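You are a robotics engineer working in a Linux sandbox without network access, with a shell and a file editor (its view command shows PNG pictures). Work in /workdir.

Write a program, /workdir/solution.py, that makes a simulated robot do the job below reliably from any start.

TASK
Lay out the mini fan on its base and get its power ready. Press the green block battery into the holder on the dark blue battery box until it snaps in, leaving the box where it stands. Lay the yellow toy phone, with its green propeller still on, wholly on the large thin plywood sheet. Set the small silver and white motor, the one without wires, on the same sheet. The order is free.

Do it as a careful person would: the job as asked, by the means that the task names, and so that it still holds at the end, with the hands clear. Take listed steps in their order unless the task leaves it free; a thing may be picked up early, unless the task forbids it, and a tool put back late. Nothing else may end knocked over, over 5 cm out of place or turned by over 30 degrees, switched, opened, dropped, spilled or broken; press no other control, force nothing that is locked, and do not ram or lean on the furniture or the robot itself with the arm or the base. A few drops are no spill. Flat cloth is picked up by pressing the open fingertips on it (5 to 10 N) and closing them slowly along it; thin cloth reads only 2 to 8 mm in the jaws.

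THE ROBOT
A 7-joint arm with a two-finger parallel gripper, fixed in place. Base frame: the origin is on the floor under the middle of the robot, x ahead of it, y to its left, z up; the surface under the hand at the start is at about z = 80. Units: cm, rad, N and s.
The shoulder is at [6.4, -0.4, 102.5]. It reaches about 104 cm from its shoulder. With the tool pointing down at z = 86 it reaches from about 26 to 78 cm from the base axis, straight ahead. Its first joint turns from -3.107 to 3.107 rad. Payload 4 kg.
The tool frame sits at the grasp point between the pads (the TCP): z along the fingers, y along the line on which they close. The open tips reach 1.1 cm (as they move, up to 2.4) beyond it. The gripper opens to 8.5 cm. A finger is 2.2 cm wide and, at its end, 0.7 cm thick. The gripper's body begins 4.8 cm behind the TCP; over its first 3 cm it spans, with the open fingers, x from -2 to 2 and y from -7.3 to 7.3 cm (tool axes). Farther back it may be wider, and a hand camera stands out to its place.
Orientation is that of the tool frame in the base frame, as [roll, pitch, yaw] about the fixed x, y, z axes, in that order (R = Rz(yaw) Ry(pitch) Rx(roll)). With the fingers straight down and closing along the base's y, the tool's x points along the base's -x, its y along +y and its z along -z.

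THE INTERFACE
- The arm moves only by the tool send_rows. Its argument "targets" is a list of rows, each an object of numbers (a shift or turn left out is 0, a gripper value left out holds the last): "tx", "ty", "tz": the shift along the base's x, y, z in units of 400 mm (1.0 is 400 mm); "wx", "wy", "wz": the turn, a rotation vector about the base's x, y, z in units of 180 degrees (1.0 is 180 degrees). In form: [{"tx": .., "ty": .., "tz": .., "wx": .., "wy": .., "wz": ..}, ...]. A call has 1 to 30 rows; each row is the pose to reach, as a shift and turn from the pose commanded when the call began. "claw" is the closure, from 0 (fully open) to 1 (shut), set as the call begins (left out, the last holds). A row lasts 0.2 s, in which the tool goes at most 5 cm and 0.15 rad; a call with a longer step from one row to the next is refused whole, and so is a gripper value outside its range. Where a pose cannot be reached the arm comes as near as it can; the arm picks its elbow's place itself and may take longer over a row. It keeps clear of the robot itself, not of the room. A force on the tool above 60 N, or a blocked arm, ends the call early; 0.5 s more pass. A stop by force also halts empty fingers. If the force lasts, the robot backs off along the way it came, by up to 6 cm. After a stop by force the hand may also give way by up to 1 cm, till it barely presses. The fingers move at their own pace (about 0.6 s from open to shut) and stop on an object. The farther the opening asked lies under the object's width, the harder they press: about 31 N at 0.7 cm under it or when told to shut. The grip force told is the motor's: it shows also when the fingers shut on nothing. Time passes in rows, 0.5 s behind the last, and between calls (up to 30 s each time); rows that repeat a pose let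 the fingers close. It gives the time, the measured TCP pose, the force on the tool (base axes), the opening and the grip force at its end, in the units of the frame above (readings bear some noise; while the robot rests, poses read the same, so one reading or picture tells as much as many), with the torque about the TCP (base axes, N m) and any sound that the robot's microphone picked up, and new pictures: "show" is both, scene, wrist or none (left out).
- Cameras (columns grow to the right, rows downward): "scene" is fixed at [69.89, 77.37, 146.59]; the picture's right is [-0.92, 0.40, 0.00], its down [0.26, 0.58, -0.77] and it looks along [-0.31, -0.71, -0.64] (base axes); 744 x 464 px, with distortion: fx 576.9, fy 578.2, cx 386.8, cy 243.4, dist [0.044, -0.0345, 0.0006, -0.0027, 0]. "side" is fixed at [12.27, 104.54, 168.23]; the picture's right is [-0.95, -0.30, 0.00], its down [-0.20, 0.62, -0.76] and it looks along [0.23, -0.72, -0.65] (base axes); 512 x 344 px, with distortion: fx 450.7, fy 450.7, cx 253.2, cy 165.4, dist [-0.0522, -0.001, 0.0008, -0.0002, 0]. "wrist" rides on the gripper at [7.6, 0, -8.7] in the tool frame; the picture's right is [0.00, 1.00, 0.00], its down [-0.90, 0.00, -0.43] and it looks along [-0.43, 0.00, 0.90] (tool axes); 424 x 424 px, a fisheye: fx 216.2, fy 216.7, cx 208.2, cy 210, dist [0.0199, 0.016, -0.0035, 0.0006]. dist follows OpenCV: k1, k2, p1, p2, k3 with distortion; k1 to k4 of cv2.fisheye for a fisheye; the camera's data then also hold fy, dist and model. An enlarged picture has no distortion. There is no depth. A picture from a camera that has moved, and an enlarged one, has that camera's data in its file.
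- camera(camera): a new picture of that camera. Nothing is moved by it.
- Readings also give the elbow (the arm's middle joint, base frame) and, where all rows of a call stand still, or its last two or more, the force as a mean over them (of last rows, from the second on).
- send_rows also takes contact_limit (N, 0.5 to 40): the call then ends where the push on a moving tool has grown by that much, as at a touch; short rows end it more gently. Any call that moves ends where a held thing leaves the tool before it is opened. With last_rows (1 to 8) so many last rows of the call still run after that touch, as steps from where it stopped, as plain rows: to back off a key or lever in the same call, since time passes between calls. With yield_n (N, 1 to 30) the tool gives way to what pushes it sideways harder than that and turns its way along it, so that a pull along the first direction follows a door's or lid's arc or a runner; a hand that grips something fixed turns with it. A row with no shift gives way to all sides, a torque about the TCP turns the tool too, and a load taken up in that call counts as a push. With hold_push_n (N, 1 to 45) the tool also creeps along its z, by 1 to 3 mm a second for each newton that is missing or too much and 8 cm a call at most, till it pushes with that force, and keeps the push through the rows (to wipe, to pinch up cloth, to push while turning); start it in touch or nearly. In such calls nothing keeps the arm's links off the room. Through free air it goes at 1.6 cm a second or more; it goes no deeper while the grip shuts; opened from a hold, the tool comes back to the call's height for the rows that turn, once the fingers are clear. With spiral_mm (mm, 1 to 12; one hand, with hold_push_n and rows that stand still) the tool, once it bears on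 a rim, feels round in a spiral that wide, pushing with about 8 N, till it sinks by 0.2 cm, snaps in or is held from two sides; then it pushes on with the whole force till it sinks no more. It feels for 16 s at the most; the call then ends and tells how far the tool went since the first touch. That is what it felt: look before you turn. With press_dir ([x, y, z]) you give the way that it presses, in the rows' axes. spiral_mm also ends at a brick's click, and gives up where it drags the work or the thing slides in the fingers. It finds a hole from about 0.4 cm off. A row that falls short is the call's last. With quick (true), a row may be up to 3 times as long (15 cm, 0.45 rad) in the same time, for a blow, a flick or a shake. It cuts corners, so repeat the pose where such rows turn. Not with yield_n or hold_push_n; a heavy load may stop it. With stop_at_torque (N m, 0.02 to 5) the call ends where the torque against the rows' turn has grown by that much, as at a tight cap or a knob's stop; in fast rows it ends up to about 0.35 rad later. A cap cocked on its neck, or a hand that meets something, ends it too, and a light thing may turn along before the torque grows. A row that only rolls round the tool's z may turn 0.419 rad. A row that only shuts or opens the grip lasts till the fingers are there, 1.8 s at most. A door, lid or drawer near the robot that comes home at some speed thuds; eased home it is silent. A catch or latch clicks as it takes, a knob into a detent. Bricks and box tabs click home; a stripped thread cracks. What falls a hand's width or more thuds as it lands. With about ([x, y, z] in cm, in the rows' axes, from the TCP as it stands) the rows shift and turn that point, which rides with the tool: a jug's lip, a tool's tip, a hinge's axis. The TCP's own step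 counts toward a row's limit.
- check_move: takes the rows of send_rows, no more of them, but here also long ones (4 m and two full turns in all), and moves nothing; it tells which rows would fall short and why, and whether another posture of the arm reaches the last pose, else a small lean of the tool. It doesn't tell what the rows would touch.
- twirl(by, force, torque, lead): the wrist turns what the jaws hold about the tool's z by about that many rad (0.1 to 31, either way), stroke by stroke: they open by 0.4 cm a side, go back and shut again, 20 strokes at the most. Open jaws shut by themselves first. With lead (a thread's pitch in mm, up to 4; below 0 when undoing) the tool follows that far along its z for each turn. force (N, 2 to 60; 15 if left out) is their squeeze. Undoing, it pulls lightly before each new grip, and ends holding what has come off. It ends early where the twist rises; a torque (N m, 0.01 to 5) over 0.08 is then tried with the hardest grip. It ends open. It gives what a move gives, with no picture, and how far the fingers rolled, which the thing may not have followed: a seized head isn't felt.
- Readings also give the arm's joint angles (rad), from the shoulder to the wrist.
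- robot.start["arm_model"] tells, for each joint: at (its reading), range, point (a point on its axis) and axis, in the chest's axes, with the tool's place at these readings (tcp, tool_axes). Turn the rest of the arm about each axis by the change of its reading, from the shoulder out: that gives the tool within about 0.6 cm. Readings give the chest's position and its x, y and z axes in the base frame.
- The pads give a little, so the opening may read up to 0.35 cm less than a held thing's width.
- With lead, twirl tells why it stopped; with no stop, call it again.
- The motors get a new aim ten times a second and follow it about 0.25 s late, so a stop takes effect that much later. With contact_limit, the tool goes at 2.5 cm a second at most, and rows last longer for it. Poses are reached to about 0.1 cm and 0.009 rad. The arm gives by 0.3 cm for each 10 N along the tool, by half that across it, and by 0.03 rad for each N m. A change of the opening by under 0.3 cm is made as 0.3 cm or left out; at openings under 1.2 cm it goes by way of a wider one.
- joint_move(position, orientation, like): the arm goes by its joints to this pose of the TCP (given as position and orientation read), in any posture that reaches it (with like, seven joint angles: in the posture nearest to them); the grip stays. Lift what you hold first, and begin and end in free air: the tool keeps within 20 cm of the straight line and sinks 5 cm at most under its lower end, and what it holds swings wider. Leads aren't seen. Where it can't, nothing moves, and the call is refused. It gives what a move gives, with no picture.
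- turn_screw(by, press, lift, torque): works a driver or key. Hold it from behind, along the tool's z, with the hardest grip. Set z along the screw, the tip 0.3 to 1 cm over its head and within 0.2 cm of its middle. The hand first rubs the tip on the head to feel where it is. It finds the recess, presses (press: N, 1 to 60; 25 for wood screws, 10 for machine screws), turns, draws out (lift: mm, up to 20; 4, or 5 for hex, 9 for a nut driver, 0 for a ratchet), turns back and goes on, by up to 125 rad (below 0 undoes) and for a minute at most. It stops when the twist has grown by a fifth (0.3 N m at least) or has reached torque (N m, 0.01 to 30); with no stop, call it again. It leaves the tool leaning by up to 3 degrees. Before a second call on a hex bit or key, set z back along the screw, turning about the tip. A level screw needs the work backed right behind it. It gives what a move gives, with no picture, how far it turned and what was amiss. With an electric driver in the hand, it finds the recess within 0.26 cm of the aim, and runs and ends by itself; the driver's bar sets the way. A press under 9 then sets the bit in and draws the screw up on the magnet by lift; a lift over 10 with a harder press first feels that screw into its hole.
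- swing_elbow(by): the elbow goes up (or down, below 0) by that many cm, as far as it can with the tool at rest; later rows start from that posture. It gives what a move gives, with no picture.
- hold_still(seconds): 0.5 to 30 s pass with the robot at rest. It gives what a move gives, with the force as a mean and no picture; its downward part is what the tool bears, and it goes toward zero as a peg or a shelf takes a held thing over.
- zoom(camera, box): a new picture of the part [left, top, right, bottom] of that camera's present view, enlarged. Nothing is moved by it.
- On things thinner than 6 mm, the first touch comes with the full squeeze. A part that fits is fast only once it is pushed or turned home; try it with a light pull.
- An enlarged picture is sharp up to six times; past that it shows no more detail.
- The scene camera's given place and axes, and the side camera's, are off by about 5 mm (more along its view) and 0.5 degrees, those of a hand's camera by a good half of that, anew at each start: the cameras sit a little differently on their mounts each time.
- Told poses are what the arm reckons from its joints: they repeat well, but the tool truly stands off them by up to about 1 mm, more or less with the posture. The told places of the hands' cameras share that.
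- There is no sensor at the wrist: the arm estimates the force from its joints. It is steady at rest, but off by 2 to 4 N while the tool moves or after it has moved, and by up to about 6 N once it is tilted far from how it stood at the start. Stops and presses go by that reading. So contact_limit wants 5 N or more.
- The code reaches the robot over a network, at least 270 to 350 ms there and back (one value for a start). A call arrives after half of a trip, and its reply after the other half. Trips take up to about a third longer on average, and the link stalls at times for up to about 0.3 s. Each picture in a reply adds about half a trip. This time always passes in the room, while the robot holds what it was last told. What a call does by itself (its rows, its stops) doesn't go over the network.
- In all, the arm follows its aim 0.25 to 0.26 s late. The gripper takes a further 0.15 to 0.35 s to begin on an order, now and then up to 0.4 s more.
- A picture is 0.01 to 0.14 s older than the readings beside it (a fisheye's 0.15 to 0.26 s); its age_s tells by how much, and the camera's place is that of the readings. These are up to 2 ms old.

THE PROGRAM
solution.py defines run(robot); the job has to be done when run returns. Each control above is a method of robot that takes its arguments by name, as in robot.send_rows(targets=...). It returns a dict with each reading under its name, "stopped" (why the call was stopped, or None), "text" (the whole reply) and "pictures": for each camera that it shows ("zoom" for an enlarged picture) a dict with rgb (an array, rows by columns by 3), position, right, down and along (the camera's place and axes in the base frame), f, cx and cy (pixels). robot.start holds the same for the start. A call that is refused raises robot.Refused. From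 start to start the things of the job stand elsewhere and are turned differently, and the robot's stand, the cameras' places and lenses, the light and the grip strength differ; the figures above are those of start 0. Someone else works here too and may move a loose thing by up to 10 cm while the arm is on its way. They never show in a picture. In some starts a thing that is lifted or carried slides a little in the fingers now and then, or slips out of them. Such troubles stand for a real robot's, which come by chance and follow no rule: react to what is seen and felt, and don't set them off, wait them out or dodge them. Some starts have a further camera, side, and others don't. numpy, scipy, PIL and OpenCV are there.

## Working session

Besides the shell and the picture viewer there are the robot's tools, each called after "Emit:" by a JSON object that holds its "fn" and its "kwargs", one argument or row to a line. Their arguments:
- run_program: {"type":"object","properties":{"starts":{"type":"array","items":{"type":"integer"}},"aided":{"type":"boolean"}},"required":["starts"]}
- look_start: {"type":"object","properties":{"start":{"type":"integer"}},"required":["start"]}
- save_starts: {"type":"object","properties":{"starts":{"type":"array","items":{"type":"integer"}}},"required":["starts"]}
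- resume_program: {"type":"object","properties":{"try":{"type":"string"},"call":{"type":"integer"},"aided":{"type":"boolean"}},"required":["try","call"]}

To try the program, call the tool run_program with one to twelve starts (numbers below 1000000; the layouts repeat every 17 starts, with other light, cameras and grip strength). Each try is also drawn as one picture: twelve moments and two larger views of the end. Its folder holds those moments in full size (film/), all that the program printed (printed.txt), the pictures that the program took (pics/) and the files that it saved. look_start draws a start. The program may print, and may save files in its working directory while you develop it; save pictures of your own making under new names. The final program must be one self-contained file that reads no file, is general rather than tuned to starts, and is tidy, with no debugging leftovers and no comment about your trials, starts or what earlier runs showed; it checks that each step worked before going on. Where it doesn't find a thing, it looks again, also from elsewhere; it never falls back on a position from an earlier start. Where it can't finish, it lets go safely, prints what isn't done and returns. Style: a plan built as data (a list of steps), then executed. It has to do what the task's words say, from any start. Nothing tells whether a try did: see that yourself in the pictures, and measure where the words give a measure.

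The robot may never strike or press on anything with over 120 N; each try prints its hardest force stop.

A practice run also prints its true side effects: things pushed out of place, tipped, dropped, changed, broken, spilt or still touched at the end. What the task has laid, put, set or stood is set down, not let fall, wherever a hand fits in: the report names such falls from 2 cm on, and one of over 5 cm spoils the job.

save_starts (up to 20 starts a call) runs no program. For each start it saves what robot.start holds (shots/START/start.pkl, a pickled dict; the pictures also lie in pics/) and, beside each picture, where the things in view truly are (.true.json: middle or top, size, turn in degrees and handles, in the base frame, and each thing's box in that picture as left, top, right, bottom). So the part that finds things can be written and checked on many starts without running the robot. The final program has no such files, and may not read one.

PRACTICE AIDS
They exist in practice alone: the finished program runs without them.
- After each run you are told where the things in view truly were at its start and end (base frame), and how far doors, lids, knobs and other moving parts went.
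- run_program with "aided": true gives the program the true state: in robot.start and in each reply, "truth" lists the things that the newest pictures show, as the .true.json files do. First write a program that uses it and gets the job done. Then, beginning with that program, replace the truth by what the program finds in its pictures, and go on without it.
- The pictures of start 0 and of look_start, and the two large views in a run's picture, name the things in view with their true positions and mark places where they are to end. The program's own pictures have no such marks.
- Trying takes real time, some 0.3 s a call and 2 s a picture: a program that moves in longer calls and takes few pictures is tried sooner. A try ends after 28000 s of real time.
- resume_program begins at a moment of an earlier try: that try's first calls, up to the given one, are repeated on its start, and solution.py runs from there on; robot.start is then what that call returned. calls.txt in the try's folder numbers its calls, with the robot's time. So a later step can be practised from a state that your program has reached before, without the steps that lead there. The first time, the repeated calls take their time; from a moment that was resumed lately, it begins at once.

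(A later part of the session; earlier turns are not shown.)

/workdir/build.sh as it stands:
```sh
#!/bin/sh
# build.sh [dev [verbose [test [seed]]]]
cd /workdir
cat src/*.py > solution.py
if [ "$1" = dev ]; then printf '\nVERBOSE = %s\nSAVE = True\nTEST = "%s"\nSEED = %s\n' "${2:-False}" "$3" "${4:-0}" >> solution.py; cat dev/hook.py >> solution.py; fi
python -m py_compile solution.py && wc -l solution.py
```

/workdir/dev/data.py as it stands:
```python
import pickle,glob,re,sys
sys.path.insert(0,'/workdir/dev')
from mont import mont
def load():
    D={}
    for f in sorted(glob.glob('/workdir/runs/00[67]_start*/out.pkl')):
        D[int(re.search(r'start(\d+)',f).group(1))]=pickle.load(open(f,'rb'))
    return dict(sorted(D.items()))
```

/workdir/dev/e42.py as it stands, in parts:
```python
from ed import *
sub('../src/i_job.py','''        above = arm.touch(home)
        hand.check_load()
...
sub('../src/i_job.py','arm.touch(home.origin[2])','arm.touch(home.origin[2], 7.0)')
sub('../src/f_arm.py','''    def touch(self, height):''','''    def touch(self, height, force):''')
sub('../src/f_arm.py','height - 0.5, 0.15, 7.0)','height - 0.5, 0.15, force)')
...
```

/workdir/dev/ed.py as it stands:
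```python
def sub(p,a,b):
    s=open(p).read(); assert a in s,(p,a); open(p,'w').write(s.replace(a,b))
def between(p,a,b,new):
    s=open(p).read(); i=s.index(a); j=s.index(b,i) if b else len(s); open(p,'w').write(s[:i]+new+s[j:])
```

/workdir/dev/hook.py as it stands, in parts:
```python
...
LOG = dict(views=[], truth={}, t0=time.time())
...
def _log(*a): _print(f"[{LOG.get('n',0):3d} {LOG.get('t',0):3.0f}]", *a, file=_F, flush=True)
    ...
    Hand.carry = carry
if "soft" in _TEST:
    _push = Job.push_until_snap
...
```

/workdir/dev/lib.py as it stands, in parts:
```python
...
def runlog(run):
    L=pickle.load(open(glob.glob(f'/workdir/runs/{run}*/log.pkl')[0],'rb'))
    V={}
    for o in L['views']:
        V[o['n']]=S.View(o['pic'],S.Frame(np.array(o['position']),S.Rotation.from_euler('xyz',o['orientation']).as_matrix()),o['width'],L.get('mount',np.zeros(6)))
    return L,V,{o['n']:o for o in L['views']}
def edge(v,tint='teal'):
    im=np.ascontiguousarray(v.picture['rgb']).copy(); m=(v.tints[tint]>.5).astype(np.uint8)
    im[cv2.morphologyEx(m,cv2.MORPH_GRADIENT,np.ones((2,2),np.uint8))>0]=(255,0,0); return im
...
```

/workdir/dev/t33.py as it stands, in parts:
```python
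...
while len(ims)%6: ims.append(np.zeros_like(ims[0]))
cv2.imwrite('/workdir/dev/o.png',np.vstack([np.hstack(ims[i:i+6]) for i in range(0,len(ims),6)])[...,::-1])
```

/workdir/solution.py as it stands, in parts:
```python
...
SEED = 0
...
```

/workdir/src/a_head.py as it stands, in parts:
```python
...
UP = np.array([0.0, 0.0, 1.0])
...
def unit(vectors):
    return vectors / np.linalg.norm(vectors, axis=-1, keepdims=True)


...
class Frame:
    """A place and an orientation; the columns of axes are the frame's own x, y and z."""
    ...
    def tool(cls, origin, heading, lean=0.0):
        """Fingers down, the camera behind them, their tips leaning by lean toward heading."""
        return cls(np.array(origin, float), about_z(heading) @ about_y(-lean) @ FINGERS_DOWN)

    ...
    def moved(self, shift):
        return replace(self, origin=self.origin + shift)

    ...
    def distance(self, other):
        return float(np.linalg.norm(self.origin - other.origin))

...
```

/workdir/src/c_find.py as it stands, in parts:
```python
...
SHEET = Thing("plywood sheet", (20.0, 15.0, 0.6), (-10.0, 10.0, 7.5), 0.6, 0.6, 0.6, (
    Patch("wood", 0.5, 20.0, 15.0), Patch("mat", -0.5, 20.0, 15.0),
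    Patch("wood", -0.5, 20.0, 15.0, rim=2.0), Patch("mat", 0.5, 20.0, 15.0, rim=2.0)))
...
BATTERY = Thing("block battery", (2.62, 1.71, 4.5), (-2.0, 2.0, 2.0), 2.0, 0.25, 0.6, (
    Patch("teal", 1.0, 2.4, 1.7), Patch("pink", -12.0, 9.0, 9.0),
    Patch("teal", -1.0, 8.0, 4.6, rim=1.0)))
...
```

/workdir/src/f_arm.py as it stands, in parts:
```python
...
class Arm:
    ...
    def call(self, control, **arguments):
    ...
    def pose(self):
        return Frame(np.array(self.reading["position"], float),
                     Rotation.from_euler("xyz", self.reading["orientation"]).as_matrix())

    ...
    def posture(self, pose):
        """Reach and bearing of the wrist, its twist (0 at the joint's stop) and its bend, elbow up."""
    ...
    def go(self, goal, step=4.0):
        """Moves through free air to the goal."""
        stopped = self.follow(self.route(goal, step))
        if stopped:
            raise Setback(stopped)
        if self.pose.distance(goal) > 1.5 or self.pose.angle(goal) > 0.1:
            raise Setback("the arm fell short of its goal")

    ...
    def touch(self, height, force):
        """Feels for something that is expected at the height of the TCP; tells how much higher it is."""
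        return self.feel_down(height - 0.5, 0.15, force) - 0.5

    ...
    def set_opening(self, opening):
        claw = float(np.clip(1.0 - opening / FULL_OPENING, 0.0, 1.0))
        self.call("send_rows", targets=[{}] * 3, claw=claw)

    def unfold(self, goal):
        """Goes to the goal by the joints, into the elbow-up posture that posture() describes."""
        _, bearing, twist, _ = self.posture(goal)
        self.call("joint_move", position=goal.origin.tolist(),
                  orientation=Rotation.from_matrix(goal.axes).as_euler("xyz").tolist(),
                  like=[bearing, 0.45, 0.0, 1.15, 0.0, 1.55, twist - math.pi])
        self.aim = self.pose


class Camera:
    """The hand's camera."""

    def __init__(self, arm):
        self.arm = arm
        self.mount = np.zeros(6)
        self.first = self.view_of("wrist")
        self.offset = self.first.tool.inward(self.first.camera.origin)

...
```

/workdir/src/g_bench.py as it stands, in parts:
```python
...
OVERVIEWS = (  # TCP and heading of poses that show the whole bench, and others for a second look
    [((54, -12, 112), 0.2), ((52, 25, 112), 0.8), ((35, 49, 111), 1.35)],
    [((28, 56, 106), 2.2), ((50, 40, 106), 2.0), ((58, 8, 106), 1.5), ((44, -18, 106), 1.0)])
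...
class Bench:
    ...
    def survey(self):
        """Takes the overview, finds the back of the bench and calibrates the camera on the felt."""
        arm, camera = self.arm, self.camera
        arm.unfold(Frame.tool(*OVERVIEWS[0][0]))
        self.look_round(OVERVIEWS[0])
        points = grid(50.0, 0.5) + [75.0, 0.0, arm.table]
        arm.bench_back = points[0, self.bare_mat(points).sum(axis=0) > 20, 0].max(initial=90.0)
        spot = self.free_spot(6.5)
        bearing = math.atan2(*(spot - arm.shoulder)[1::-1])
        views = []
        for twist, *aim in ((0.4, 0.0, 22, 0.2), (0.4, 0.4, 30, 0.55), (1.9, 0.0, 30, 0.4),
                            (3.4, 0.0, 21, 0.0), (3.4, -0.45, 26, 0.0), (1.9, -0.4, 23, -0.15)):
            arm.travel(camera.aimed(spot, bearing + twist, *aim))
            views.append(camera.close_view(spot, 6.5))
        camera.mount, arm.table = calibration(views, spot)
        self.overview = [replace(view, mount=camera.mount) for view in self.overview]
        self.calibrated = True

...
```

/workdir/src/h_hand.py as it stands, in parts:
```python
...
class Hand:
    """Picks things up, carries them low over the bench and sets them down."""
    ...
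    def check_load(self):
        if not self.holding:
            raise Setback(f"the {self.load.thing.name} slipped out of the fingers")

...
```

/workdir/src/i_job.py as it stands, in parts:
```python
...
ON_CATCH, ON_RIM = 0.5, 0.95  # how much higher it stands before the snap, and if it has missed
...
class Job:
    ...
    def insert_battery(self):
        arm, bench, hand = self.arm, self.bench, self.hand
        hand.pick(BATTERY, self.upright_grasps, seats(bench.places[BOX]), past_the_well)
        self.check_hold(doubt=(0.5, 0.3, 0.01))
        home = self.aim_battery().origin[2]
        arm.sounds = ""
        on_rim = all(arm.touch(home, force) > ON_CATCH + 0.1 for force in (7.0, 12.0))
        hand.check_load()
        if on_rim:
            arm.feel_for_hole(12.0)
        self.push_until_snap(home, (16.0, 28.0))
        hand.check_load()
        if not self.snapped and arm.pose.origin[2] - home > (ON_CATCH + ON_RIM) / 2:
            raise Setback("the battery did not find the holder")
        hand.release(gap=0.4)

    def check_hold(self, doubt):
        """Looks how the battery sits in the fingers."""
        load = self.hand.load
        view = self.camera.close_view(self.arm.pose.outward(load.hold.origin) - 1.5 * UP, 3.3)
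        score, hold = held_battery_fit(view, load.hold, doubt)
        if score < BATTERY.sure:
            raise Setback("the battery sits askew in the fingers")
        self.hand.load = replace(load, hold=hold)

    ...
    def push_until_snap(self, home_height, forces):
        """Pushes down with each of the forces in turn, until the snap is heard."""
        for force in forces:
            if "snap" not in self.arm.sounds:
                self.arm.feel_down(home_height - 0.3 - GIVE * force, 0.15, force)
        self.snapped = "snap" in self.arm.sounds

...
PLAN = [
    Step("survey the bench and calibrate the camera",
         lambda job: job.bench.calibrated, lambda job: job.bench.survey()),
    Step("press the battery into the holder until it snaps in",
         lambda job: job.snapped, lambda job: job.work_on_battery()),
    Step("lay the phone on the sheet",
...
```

View /workdir/runs/017_start105/film.png

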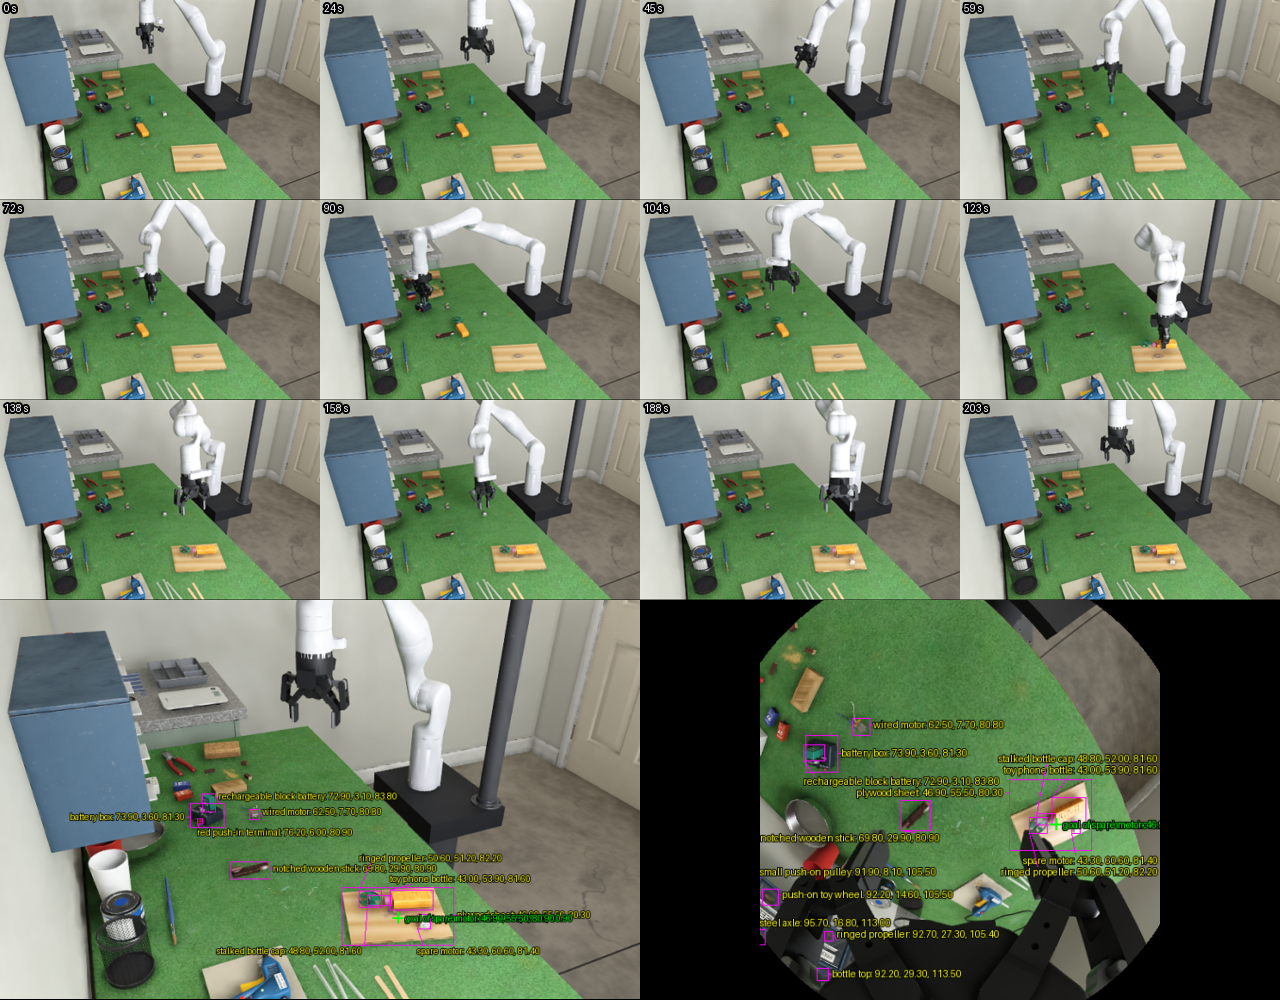

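```bash
cd /workdir && for s in 105 110 108; do sed -n '/PICKED block/,/pushed/p' runs/017_start$s/log.txt | cut -c1-170; head -2 runs/017_start$s/log.txt | grep calib; done; cd dev; cat > t34.py <<'EOF'
from lib import *
ims=[]
for run in ('017_start105','017_start110'):
    L,V,O=runlog(run)
    for n in sorted(V):
        if any(f[0]=='held_battery_fit' for f in O[n].get('fits',[])): ims.append(cv2.resize(edge(V[n]),(480,480)))
cv2.imwrite('/workdir/dev/o.png',np.hstack(ims)[...,::-1])
EOF
python t34.py
```

```text
[ 34  72] PICKED block battery [49.02, 8.0, 84.75] head -3.14 lean -0.0 w 2.6 F 30.1
[ 35  72] held 0.99 [-0.01, -0.07, -0.0]  dz 82.42
[ 35  72] goal [72.96, 3.12, 86.12] head -2.63 lean -0.0
[ 38  76] fit battery box 0.62 [73.9, 3.7, 82.6] 2.08 
[ 38  76] goal [72.93, 3.08, 86.12] head -2.63 lean -0.0
[ 40  78] held 0.99 [0.0, 0.04, -0.03]  dz 87.23
[ 40  78] goal [72.91, 3.11, 86.09] head -2.63 lean -0.0
[ 42  84]   felt 1.38 z 86.97 F [1.0, 1.0, 3.0] stop
[ 43  87]   felt 1.04 z 86.63 F [0.0, 1.0, 2.0] stop
[ 44  90]    rows 9 [72.94, 3.16, 86.48] F [-1.0, -0.0, -2.0] w 2.6 snap stopped in row 9: the force on the tool changed by as much as was asked; the commanded pose now l
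[ 44  90]   felt 1.17 z 86.48 F [-1.0, -0.0, -2.0] stop
[ 44  90] pushed True 0.39
[  1   0] !! Setback in 'survey the bench and calibrate the camera': joint_move was refused: it found no way there; nothing moved
[ 22  50] calib [0.152, -0.025, -0.141, 0.003, -0.002, 0.001] 80.02 back 103.5
[ 31  69] PICKED block battery [48.95, 3.06, 84.8] head 3.14 lean 0.0 w 2.59 F 34.9
[ 32  69] held 0.99 [0.01, 0.01, 0.0]  dz 82.42
[ 32  69] goal [56.3, 3.07, 86.17] head -2.86 lean 0.0
[ 35  72] fit battery box 0.66 [55.1, 2.8, 82.6] -1.29 
[ 35  72] goal [56.2, 3.1, 86.17] head -2.87 lean 0.0
[ 37  75] held 0.99 [-0.0, 0.0, -0.09]  dz 87.3
[ 37  75] goal [56.2, 3.1, 86.08] head -2.87 lean -0.0
[ 39  80]   felt 1.36 z 86.94 F [-1.0, 2.0, 0.0] stop
[ 40  82]   felt 1.02 z 86.6 F [-1.0, 1.0, 1.0] stop
[ 41  85]    rows 9 [56.27, 3.12, 86.45] F [1.0, 2.0, -3.0] w 2.59 snap stopped in row 8: the force on the tool changed by as much as was asked; the commanded pose now li
[ 41  85]   felt 1.15 z 86.45 F [1.0, 2.0, -3.0] stop
[ 41  85] pushed True 0.37
[ 19  46] calib [-0.222, -0.183, 0.445, 0.001, 0.005, -0.006] 80.02 back 104.0
[ 31  71] PICKED block battery [44.02, 13.06, 84.73] head -3.13 lean -0.0 w 2.59 F 39.4
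[ 32  71] held 0.99 [0.01, -0.0, 0.0]  dz 82.4
[ 32  71] goal [51.11, 4.59, 86.1] head 1.52 lean 0.0
[ 35  76] fit battery box 0.65 [51.0, 3.4, 82.6] -0.05 
[ 35  76] goal [51.09, 4.56, 86.1] head 1.52 lean -0.0
[ 37  78] held 0.98 [0.0, 0.03, 0.18]  dz 86.99
[ 37  78] goal [51.11, 4.56, 86.28] head 1.52 lean 0.0
[ 39  84]   felt 1.13 z 86.91 F [-0.0, 0.0, -1.0] stop
[ 40  86]   felt 0.83 z 86.61 F [0.0, 0.0, 0.0] stop
[ 41  88]    rows 8 [51.09, 4.58, 86.41] F [0.0, -1.0, -2.0] w 2.59 snap stopped in row 8: the force on the tool changed by as much as was asked; the commanded pose now l
[ 41  88]   felt 0.91 z 86.41 F [0.0, -1.0, -2.0] stop
[ 41  88] pushed True 0.13
[ 19  46] calib [-0.156, -0.035, -0.329, -0.0, 0.002, 0.001] 80.0 back 97.5
```

View /workdir/dev/o.png

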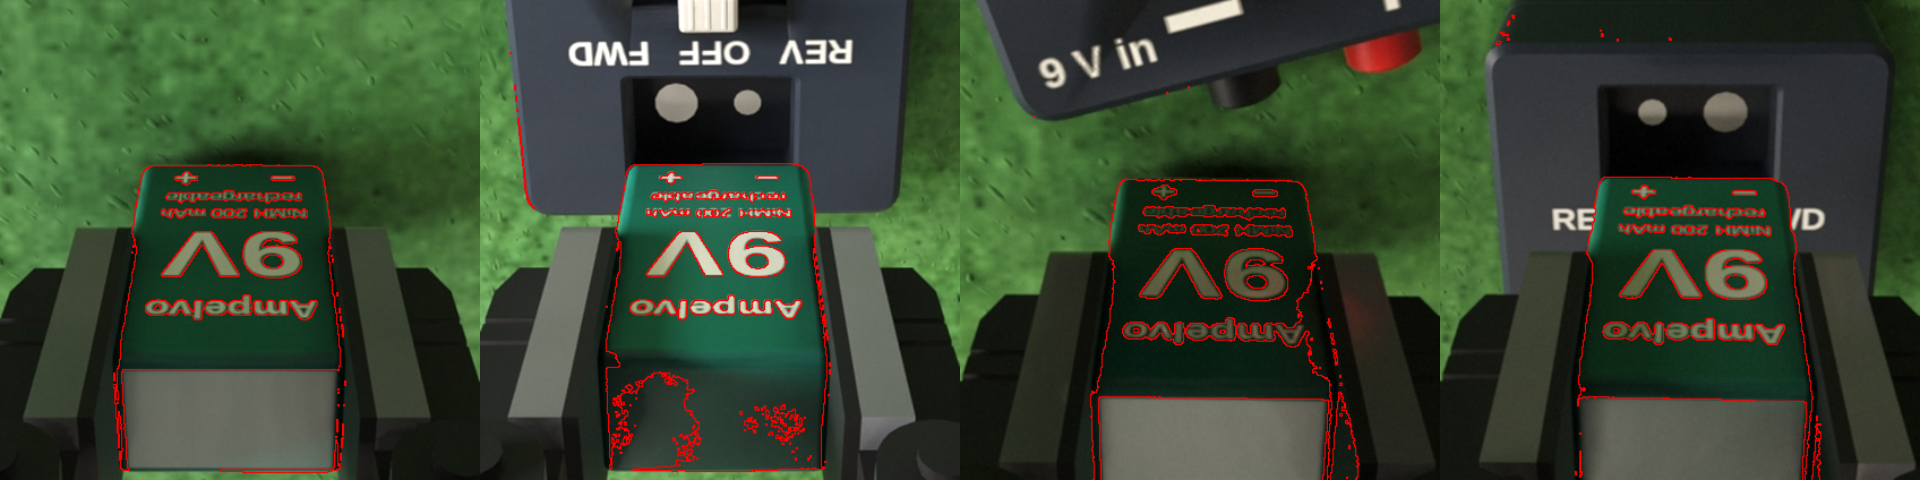

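```bash
cd /workdir/dev && cat > e43.py <<'EOF'
from ed import *
sub('../src/i_job.py','''        self.push_until_snap(home, (16.0, 28.0))
        hand.check_load()
        if not self.snapped and arm.pose.origin[2] - home > (ON_CATCH + ON_RIM) / 2:
''','''        self.push_until_snap(home, (16.0, 28.0))
        above = arm.touch(home, 6.0)  # backing off from the push, the hand may have lifted the box
        hand.check_load()
        if not self.snapped and above > (ON_CATCH + ON_RIM) / 2:
''')
between('../src/f_arm.py','    def unfold(self, goal):','class Camera:','''    def unfold(self, goals):
        """Goes by the joints to the first goal with a way there, into the posture of posture()."""
        for goal in goals:
            _, bearing, twist, _ = self.posture(goal)
            with suppress(Setback):
                self.call("joint_move", position=goal.origin.tolist(),
                          orientation=Rotation.from_matrix(goal.axes).as_euler("xyz").tolist(),
                          like=[bearing, 0.45, 0.0, 1.15, 0.0, 1.55, twist - math.pi])
                self.aim = self.pose
                return


''')
sub('../src/g_bench.py','arm.unfold(Frame.tool(*OVERVIEWS[0][0]))','arm.unfold(2 * [Frame.tool(*pose) for pose in OVERVIEWS[0][:2]])')
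sub('hook.py','if "soft" in _TEST:','''if "lose" in _TEST:
    _carry2 = Hand.carry
    def carry2(self, goal):
        th = self.load.thing
        if th is not BATTERY and not LOG.get("lost" + th.name):
            LOG["lost" + th.name] = True
            rng = np.random.default_rng(int(1000 * abs(self.bench.places[SHEET].origin[0])) + SEED + len(th.name))
            p = self.arm.pose
            self.arm.go(p.moved((goal.origin[2] - p.origin[2]) * UP), 2.5)
            route = self.arm.route(goal, 1.0)
            d = rng.uniform(0, 12); k = max([0] + [i for i, q in enumerate(route) if q.distance(goal) > d])
            self.arm.go(route[k], 2.5)
            p = self.arm.pose
            self.arm.go(Frame(p.origin, Rotation.from_rotvec(0.2 * unit(np.r_[rng.normal(size=2), 0])).as_matrix() @ p.axes), 2.5)
            _log("!! DROP: at", round(d, 1)); self.arm.set_opening(6.0); self.check_load()
        _carry2(self, goal)
    Hand.carry = carry2
_carry3 = Hand.carry
def carry3(self, goal):
    try: _carry3(self, goal)
    finally:
        if self.arm.pose.origin[2] - goal.origin[2] > 1: _log("!! HIGH: high carry", self.load.thing.name)
Hand.carry = carry3
if "nobat" in _TEST: del PLAN[1]
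if "soft" in _TEST:''')
EOF
python e43.py; cd ..; ./build.sh dev False "lose nobat" 0
```

```text
1455 solution.py
```

Emit:
{"fn": "run_program", "kwargs": {
  "starts": [0,2,6,9,12,14],
  "aided": true
}}

```text
start 0: the program ran to its end; ended at 189 s after 114 calls; force stops 0; side effects: none; picture: runs/018_start0/film.png
truly, at the start (base frame, cm): battery box middle [65.3, 6.8, 81.3], turned -160.0 degrees; toy phone bottle middle [56.8, 29.7, 81.0], turned 87.0 degrees; plywood sheet middle [42.2, 36.3, 80.3], turned -111.0 degrees; spare motor middle [42.0, 20.8, 80.8], turned -90.0 degrees; rechargeable block battery middle [44.0, 8.0, 82.4], turned -90.0 degrees; wood offcut middle [53.0, -14.0, 80.5], turned -75.0 degrees; sawn pine block middle [60.0, -8.5, 81.0], turned 5.0 degrees; wood offcut middle [51.5, -23.0, 80.5], turned -35.0 degrees; wired motor middle [57.5, 7.7, 80.8], turned 90.0 degrees; battery box switch middle [64.9, 8.0, 83.0], slid to -0.0 (shut 0.0, open 0.8); wood offcut middle [62.5, -22.0, 80.4], turned 5.0 degrees; red push-in terminal middle [63.4, 9.4, 80.9], turned to 0.0 degrees (shut 0.0, open 90.0); sanding block middle [56.0, -33.0, 81.5], turned -10.0 degrees; black push-in terminal middle [65.1, 10.0, 80.9], turned to -0.0 degrees (shut 0.0, open 90.0); rechargeable block battery middle [72.3, -9.5, 80.8], turned -78.0 degrees; rechargeable block battery middle [71.9, -14.8, 80.8], turned -98.0 degrees
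truly, at the end (base frame, cm): battery box middle [65.3, 6.8, 81.3], turned -160.0 degrees; toy phone bottle middle [38.7, 34.9, 81.6], turned 101.0 degrees; plywood sheet middle [42.2, 36.3, 80.3], turned -111.0 degrees; spare motor middle [43.9, 30.1, 81.4], turned 69.0 degrees; white spare motor shaft middle [43.2, 28.4, 81.3], turned to -0.0 degrees (shut 0.0, open 360.0); notched wooden stick middle [64.8, 29.9, 80.9], turned -90.0 degrees; rechargeable block battery middle [44.0, 8.0, 82.4], turned -90.0 degrees; bottle top middle [87.1, 25.4, 113.5], turned -90.0 degrees; bottle top middle [87.1, 29.4, 113.5], turned -90.0 degrees; stalked bottle cap middle [41.0, 40.5, 81.6], turned -115.0 degrees; ringed propeller middle [41.9, 42.3, 82.2], turned 61.0 degrees; battery box switch middle [64.9, 8.0, 83.0], slid to -0.0 (shut 0.0, open 0.8); wired motor middle [57.5, 7.7, 80.8], turned 90.0 degrees; ringed propeller middle [87.6, 27.4, 105.4], turned -90.0 degrees; push-on toy wheel middle [87.1, 18.7, 105.5], turned -90.0 degrees; red push-in terminal middle [63.4, 9.4, 80.9], turned to 0.0 degrees (shut 0.0, open 90.0)
truly, parts that move: battery box switch slides from 0 (shut) to 8 (open) mm: -0 at the start, -0 to -0 on the way, -0 at the end; red push-in terminal turns from 0 (shut) to 90 (open) degrees: 0 at the start, 0 to 0 on the way, 0 at the end; black push-in terminal turns from 0 (shut) to 90 (open) degrees: -0 at the start, -0 to -0 on the way, -0 at the end; pinwheel pin turns from 0 (shut) to 360 (open) degrees: 0 at the start, -7.6 to 0.7 on the way, -5.1 at the end; white spare motor shaft turns from 0 (shut) to 360 (open) degrees: -0 at the start, -0 to -0 on the way, -0 at the end
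Setback in 'lay the phone on the sheet': the toy phone slipped out of the fingers
Setback in 'set the motor on the sheet': the spare motor slipped out of the fingers

start 2: the program ran to its end; ended at 217 s after 132 calls; force stops 0; side effects: none; picture: runs/018_start2/film.png
truly, at the start (base frame, cm): battery box middle [64.4, 1.7, 81.3], turned -8.0 degrees; toy phone bottle middle [56.8, 29.7, 81.0], turned 87.0 degrees; plywood sheet middle [42.7, 45.6, 80.3], turned 97.0 degrees; spare motor middle [42.0, 20.8, 80.8], turned -90.0 degrees; wood offcut middle [53.0, -14.0, 80.5], turned -75.0 degrees; rechargeable block battery middle [44.0, 8.0, 82.4], turned -90.0 degrees; wood offcut middle [51.5, -23.0, 80.5], turned -35.0 degrees; sawn pine block middle [60.0, -8.5, 81.0], turned 5.0 degrees; white motor lead middle [56.4, 4.7, 80.9]; blue motor lead middle [58.3, 4.4, 80.9]; battery box switch middle [64.2, 0.5, 83.0], slid to -0.0 (shut 0.0, open 0.8); black push-in terminal middle [63.1, -1.2, 80.9], turned to 0.0 degrees (shut 0.0, open 90.0); wired motor middle [57.5, 7.7, 80.8], turned 90.0 degrees; red push-in terminal middle [64.9, -1.5, 80.9], turned to 0.0 degrees (shut 0.0, open 90.0); wood offcut middle [62.5, -22.0, 80.4], turned 5.0 degrees; sanding block middle [56.0, -33.0, 81.5], turned -10.0 degrees
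truly, at the end (base frame, cm): battery box middle [64.4, 1.7, 81.3], turned -8.0 degrees; toy phone bottle middle [44.9, 48.8, 81.6], turned 68.0 degrees; plywood sheet middle [42.7, 45.6, 80.3], turned 97.0 degrees; spare motor middle [39.7, 39.6, 81.4], turned -108.0 degrees; ringed propeller middle [46.2, 40.8, 82.2], turned -79.0 degrees; notched wooden stick middle [64.8, 29.9, 80.9], turned -90.0 degrees; rechargeable block battery middle [44.0, 8.0, 82.4], turned -90.0 degrees; bottle top middle [87.2, 25.3, 113.5], turned -90.0 degrees; white spare motor shaft middle [39.9, 37.7, 81.3], turned to -0.0 degrees (shut 0.0, open 360.0); bottle top middle [87.2, 29.3, 113.5], turned -90.0 degrees; wired motor middle [57.5, 7.7, 80.8], turned 90.0 degrees; ringed propeller middle [87.7, 27.3, 105.4], turned -90.0 degrees; push-on toy wheel middle [87.2, 18.6, 105.5], turned -90.0 degrees; stalked bottle cap middle [46.1, 42.8, 81.6], turned 98.0 degrees; push-on toy wheel middle [87.2, 14.6, 105.5], turned -90.0 degrees; white motor lead middle [56.4, 4.7, 80.9]
truly, parts that move: battery box switch slides from 0 (shut) to 8 (open) mm: -0 at the start, -0 to -0 on the way, -0 at the end; black push-in terminal turns from 0 (shut) to 90 (open) degrees: 0 at the start, 0 to 0 on the way, 0 at the end; red push-in terminal turns from 0 (shut) to 90 (open) degrees: 0 at the start, 0 to 0 on the way, 0 at the end; glue gun trigger slides from 0 (shut) to 12 (open) mm: -0 at the start, -0 to -0 on the way, -0 at the end; bottom left parts cabinet drawer slides from 0 (shut) to 125 (open) mm: 0 at the start, 0 to 0 on the way, 0 at the end; pinwheel pin turns from 0 (shut) to 360 (open) degrees: 0 at the start, 0 to 4.4 on the way, 2.4 at the end; white spare motor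 shaft turns from 0 (shut) to 360 (open) degrees: -0 at the start, -0 to -0 on the way, -0 at the end
Setback in 'lay the phone on the sheet': the toy phone slipped out of the fingers
Setback in 'set the motor on the sheet': the spare motor slipped out of the fingers
Setback in 'set the motor on the sheet': the spare motor is no longer where it was

start 6: the program ran to its end; ended at 304 s after 160 calls; force stops 0; side effects: none; picture: runs/018_start6/film.png
truly, at the start (base frame, cm): battery box middle [51.0, 3.4, 81.3], turned -3.0 degrees; toy phone bottle middle [56.8, 34.7, 81.0], turned 87.0 degrees; plywood sheet middle [32.4, 68.9, 80.3], turned -57.0 degrees; spare motor middle [42.0, 25.8, 80.8], turned -90.0 degrees; battery box switch middle [51.0, 2.1, 83.0], slid to -0.0 (shut 0.0, open 0.8); rechargeable block battery middle [44.0, 13.0, 82.4], turned -90.0 degrees; wired motor middle [57.5, 12.7, 80.8], turned 90.0 degrees; sawn pine block middle [60.0, -3.5, 81.0], turned 5.0 degrees; wood offcut middle [53.0, -9.0, 80.5], turned -75.0 degrees; ringed propeller middle [56.9, 26.6, 81.6], turned -90.0 degrees; stalked bottle cap middle [57.1, 28.6, 81.0], turned 89.0 degrees; wood offcut middle [51.5, -18.0, 80.5], turned -35.0 degrees; rechargeable block battery middle [72.3, -4.5, 80.8], turned -78.0 degrees; wood offcut middle [62.5, -17.0, 80.4], turned 5.0 degrees; rechargeable block battery middle [71.9, -9.8, 80.8], turned -98.0 degrees; push-on toy wheel middle [87.2, 19.6, 105.5], turned -90.0 degrees
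truly, at the end (base frame, cm): battery box middle [51.0, 3.4, 81.3], turned -3.0 degrees; toy phone bottle middle [31.4, 65.3, 81.6], turned 53.0 degrees; plywood sheet middle [32.4, 68.9, 80.3], turned -57.0 degrees; spare motor middle [38.3, 66.9, 81.4], turned -88.0 degrees; rechargeable block battery middle [44.0, 13.0, 82.4], turned -90.0 degrees; wired motor middle [57.5, 12.7, 80.8], turned 90.0 degrees; notched wooden stick middle [64.8, 34.9, 80.9], turned -90.0 degrees; bottle top middle [87.2, 30.3, 113.5], turned -90.0 degrees; push-on toy wheel middle [87.2, 19.6, 105.5], turned -90.0 degrees; bottle top middle [87.2, 34.3, 113.5], turned -90.0 degrees; ringed propeller middle [87.7, 32.3, 105.4], turned -90.0 degrees; battery box switch middle [51.0, 2.1, 83.0], slid to -0.0 (shut 0.0, open 0.8); small push-on pulley middle [86.9, 13.1, 105.5], turned -90.0 degrees; aa battery middle [88.7, 13.3, 113.6], turned 0.0 degrees; medium push-on pulley middle [87.2, 8.9, 105.5], turned -90.0 degrees; bottle top middle [91.2, 30.3, 113.5], turned -90.0 degrees
truly, parts that move: battery box switch slides from 0 (shut) to 8 (open) mm: -0 at the start, -0 to -0 on the way, -0 at the end; black push-in terminal turns from 0 (shut) to 90 (open) degrees: 0 at the start, 0 to 0 on the way, 0 at the end; pinwheel pin turns from 0 (shut) to 360 (open) degrees: 0 at the start, 0 to 0 on the way, 0 at the end; glue gun trigger slides from 0 (shut) to 12 (open) mm: -0 at the start, -0 to -0 on the way, -0 at the end; white spare motor shaft turns from 0 (shut) to 360 (open) degrees: -0 at the start, -0 to 44.9 on the way, 44.9 at the end; bottom second parts cabinet drawer slides from 0 (shut) to 125 (open) mm: 0 at the start, 0 to 0 on the way, 0 at the end; middle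 second parts cabinet drawer slides from 0 (shut) to 125 (open) mm: 0 at the start, 0 to 0 on the way, 0 at the end; bottom left parts cabinet drawer slides from 0 (shut) to 125 (open) mm: 0 at the start, 0 to 0 on the way, 0 at the end
Setback in 'lay the phone on the sheet': the toy phone slipped out of the fingers
Setback in 'set the motor on the sheet': the spare motor slipped out of the fingers

start 9: the program ran to its end; ended at 510 s after 293 calls; force stops 0; side effects: none; picture: runs/018_start9/film.png
truly, at the start (base frame, cm): battery box middle [72.7, 4.6, 81.3], turned 79.0 degrees; toy phone bottle middle [61.8, 34.7, 81.0], turned 87.0 degrees; plywood sheet middle [44.6, 44.8, 80.3], turned 29.0 degrees; spare motor middle [47.0, 25.8, 80.8], turned -90.0 degrees; rechargeable block battery middle [49.0, 13.0, 82.4], turned -90.0 degrees; white motor lead middle [61.4, 9.7, 80.9]; wired motor middle [62.5, 12.7, 80.8], turned 90.0 degrees; ringed propeller middle [61.9, 26.6, 81.6], turned -90.0 degrees; blue motor lead middle [63.3, 9.4, 80.9]; stalked bottle cap middle [62.1, 28.6, 81.0], turned 89.0 degrees; wood offcut middle [58.0, -9.0, 80.5], turned -75.0 degrees; sawn pine block middle [65.0, -3.5, 81.0], turned 5.0 degrees; battery box switch middle [74.0, 4.3, 83.0], slid to -0.0 (shut 0.0, open 0.8); notched wooden stick middle [69.8, 34.9, 80.9], turned -90.0 degrees; red push-in terminal middle [76.0, 4.8, 80.9], turned to -0.0 degrees (shut 0.0, open 90.0); black push-in terminal middle [75.6, 3.1, 80.9], turned to 0.0 degrees (shut 0.0, open 90.0)
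truly, at the end (base frame, cm): battery box middle [72.7, 4.6, 81.3], turned 79.0 degrees; toy phone bottle middle [49.0, 44.2, 81.6], turned 62.0 degrees; plywood sheet middle [44.6, 44.9, 80.3], turned 29.0 degrees; spare motor middle [47.1, 50.9, 81.4], turned 30.0 degrees; rechargeable block battery middle [49.0, 13.0, 82.4], turned -90.0 degrees; wired motor middle [62.5, 12.7, 80.8], turned 90.0 degrees; stalked bottle cap middle [43.7, 41.2, 81.6], turned 151.0 degrees; ringed propeller middle [42.1, 40.1, 81.1], turned 21.0 degrees; white motor lead middle [61.4, 9.7, 80.9]; blue motor lead middle [63.3, 9.4, 80.9]; notched wooden stick middle [69.8, 34.9, 80.9], turned -90.0 degrees; white spare motor shaft middle [45.5, 50.0, 81.3], turned to 0.5 degrees (shut 0.0, open 360.0); bottle top middle [92.2, 30.3, 113.5], turned -90.0 degrees; bottle top middle [92.2, 34.3, 113.5], turned -90.0 degrees; ringed propeller middle [92.7, 32.3, 105.4], turned -90.0 degrees; battery box switch middle [74.0, 4.3, 83.0], slid to -0.0 (shut 0.0, open 0.8)
truly, parts that move: battery box switch slides from 0 (shut) to 8 (open) mm: -0 at the start, -0 to -0 on the way, -0 at the end; red push-in terminal turns from 0 (shut) to 90 (open) degrees: -0 at the start, -0 to -0 on the way, -0 at the end; black push-in terminal turns from 0 (shut) to 90 (open) degrees: 0 at the start, 0 to 0 on the way, 0 at the end; bottom second parts cabinet drawer slides from 0 (shut) to 125 (open) mm: 0 at the start, 0 to 0 on the way, 0 at the end; bottom third parts cabinet drawer slides from 0 (shut) to 125 (open) mm: 0 at the start, 0 to 0 on the way, 0 at the end; pinwheel pin turns from 0 (shut) to 360 (open) degrees: 0 at the start, -163.6 to 2.7 on the way, -163.3 at the end; white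 spare motor shaft turns from 0 (shut) to 360 (open) degrees: -0 at the start, -0 to 0.5 on the way, 0.5 at the end; middle third parts cabinet drawer slides from 0 (shut) to 125 (open) mm: 0 at the start, 0 to 0 on the way, 0 at the end
Setback in 'lay the phone on the sheet': the toy phone slipped out of the fingers
Setback in 'lay the phone on the sheet': the fingers did not close on the toy phone
Setback in 'lay the phone on the sheet': the fingers did not close on the toy phone
Setback in 'lay the phone on the sheet': the fingers did not close on the toy phone
Setback in 'lay the phone on the sheet': the fingers did not close on the toy phone
Setback in 'lay the phone on the sheet': the fingers did not close on the toy phone
Setback in 'lay the phone on the sheet': the fingers did not close on the toy phone
Setback in 'lay the phone on the sheet': the fingers did not close on the toy phone
Setback in 'lay the phone on the sheet': the fingers did not close on the toy phone
Setback in 'lay the phone on the sheet': the fingers did not close on the toy phone
Setback in 'lay the phone on the sheet': the fingers did not close on the toy phone
Setback in 'lay the phone on the sheet': the fingers did not close on the toy phone
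Setback in 'set the motor on the sheet': the spare motor slipped out of the fingers

start 12: the program ran to its end; ended at 226 s after 129 calls; force stops 0; side effects: none; picture: runs/018_start12/film.png
truly, at the start (base frame, cm): battery box middle [65.5, -0.2, 81.3], turned -163.0 degrees; toy phone bottle middle [56.8, 29.7, 81.0], turned 87.0 degrees; plywood sheet middle [41.3, 35.5, 80.3], turned -38.0 degrees; spare motor middle [42.0, 20.8, 80.8], turned -90.0 degrees; ringed propeller middle [56.9, 21.6, 81.6], turned -90.0 degrees; stalked bottle cap middle [57.1, 23.6, 81.0], turned 89.0 degrees; rechargeable block battery middle [44.0, 8.0, 82.4], turned -90.0 degrees; notched wooden stick middle [64.8, 29.9, 80.9], turned -90.0 degrees; wired motor middle [57.5, 7.7, 80.8], turned 90.0 degrees; push-on toy wheel middle [87.2, 18.6, 105.5], turned -90.0 degrees; ringed propeller middle [87.7, 27.3, 105.4], turned -90.0 degrees; bottle top middle [87.2, 25.3, 113.5], turned -90.0 degrees; push-on toy wheel middle [87.2, 14.6, 105.5], turned -90.0 degrees; bottle top middle [87.2, 29.3, 113.5], turned -90.0 degrees; small push-on pulley middle [86.9, 8.1, 105.5], turned -90.0 degrees; sawn pine block middle [60.0, -8.5, 81.0], turned 5.0 degrees
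truly, at the end (base frame, cm): battery box middle [65.5, -0.2, 81.3], turned -163.0 degrees; toy phone bottle middle [41.1, 39.2, 81.6], turned 133.0 degrees; plywood sheet middle [41.7, 35.5, 80.3], turned -38.0 degrees; spare motor middle [35.6, 35.2, 81.4], turned -38.0 degrees; ringed propeller middle [47.3, 34.1, 82.2], turned -27.0 degrees; stalked bottle cap middle [45.9, 35.4, 81.6], turned 139.0 degrees; notched wooden stick middle [64.8, 29.9, 80.9], turned -90.0 degrees; rechargeable block battery middle [44.0, 8.0, 82.4], turned -90.0 degrees; bottle top middle [87.2, 25.3, 113.5], turned -90.0 degrees; bottle top middle [87.2, 29.3, 113.5], turned -90.0 degrees; wired motor middle [57.5, 7.7, 80.8], turned 90.0 degrees; ringed propeller middle [87.7, 27.3, 105.4], turned -90.0 degrees; push-on toy wheel middle [87.2, 18.6, 105.5], turned -90.0 degrees; push-on toy wheel middle [87.2, 14.6, 105.5], turned -90.0 degrees; white spare motor shaft middle [34.2, 36.4, 81.3], turned to 38.7 degrees (shut 0.0, open 360.0); steel axle middle [90.7, 18.8, 113.0], turned 90.0 degrees
truly, parts that move: red push-in terminal turns from 0 (shut) to 90 (open) degrees: 0 at the start, 0 to 0 on the way, 0 at the end; black push-in terminal turns from 0 (shut) to 90 (open) degrees: -0 at the start, -0 to -0 on the way, -0 at the end; white spare motor shaft turns from 0 (shut) to 360 (open) degrees: -0 at the start, -0 to 38.7 on the way, 38.7 at the end; pinwheel pin turns from 0 (shut) to 360 (open) degrees: 0 at the start, 0 to 13.4 on the way, 13.4 at the end; wired motor shaft turns from 0 (shut) to 360 (open) degrees: 0 at the start, 0 to 0 on the way, 0 at the end; battery box switch slides from 0 (shut) to 8 (open) mm: -0 at the start, -0 to -0 on the way,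 -0 at the end
Setback in 'lay the phone on the sheet': the toy phone slipped out of the fingers
Setback in 'set the motor on the sheet': the spare motor is no longer where it was
Setback in 'set the motor on the sheet': the spare motor slipped out of the fingers

start 14: the program ran to its end; ended at 201 s after 115 calls; force stops 0; side effects: none; picture: runs/018_start14/film.png
truly, at the start (base frame, cm): battery box middle [66.1, 0.1, 81.3], turned -177.0 degrees; toy phone bottle middle [56.8, 24.7, 81.0], turned 87.0 degrees; plywood sheet middle [32.2, 30.2, 80.3], turned -33.0 degrees; spare motor middle [42.0, 15.8, 80.8], turned -90.0 degrees; rechargeable block battery middle [44.0, 3.0, 82.4], turned -90.0 degrees; wood offcut middle [53.0, -19.0, 80.5], turned -75.0 degrees; sawn pine block middle [60.0, -13.5, 81.0], turned 5.0 degrees; blue motor lead middle [58.3, -0.6, 80.9]; wood offcut middle [51.5, -28.0, 80.5], turned -35.0 degrees; wired motor middle [57.5, 2.7, 80.8], turned 90.0 degrees; battery box switch middle [66.1, 1.4, 83.0], slid to -0.0 (shut 0.0, open 0.8); wood offcut middle [62.5, -27.0, 80.4], turned 5.0 degrees; red push-in terminal middle [65.1, 3.2, 80.9], turned to -0.0 degrees (shut 0.0, open 90.0); black push-in terminal middle [66.9, 3.3, 80.9], turned to 0.0 degrees (shut 0.0, open 90.0); rechargeable block battery middle [72.3, -14.5, 80.8], turned -78.0 degrees; sanding block middle [56.0, -38.0, 81.5], turned -10.0 degrees
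truly, at the end (base frame, cm): battery box middle [66.1, 0.1, 81.3], turned -177.0 degrees; toy phone bottle middle [31.7, 34.0, 81.6], turned -100.0 degrees; plywood sheet middle [32.4, 30.3, 80.3], turned -33.0 degrees; spare motor middle [26.4, 29.7, 81.4], turned 79.0 degrees; ringed propeller middle [38.3, 29.4, 82.2], turned 156.0 degrees; notched wooden stick middle [64.8, 24.9, 80.9], turned -90.0 degrees; stalked bottle cap middle [36.8, 30.7, 81.6], turned 151.0 degrees; bottle top middle [87.2, 24.3, 113.5], turned -90.0 degrees; bottle top middle [87.2, 20.3, 113.5], turned -90.0 degrees; ringed propeller middle [87.7, 22.3, 105.4], turned -90.0 degrees; push-on toy wheel middle [87.2, 13.6, 105.5], turned -90.0 degrees; rechargeable block battery middle [44.0, 3.0, 82.4], turned -90.0 degrees; wired motor middle [57.5, 2.7, 80.8], turned 90.0 degrees; push-on toy wheel middle [87.2, 9.6, 105.5], turned -90.0 degrees; bottle top middle [91.2, 24.3, 113.5], turned -90.0 degrees; white spare motor shaft middle [27.9, 28.7, 81.3], turned to -0.0 degrees (shut 0.0, open 360.0)
truly, parts that move: battery box switch slides from 0 (shut) to 8 (open) mm: -0 at the start, -0 to -0 on the way, -0 at the end; red push-in terminal turns from 0 (shut) to 90 (open) degrees: -0 at the start, -0 to -0 on the way, -0 at the end; black push-in terminal turns from 0 (shut) to 90 (open) degrees: 0 at the start, 0 to 0 on the way, 0 at the end; pinwheel pin turns from 0 (shut) to 360 (open) degrees: 0 at the start, 0 to 191.6 on the way, 191.1 at the end; white spare motor shaft turns from 0 (shut) to 360 (open) degrees: -0 at the start, -0 to -0 on the way, -0 at the end
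Setback in 'lay the phone on the sheet': the toy phone slipped out of the fingers
Setback in 'set the motor on the sheet': the spare motor slipped out of the fingers
```

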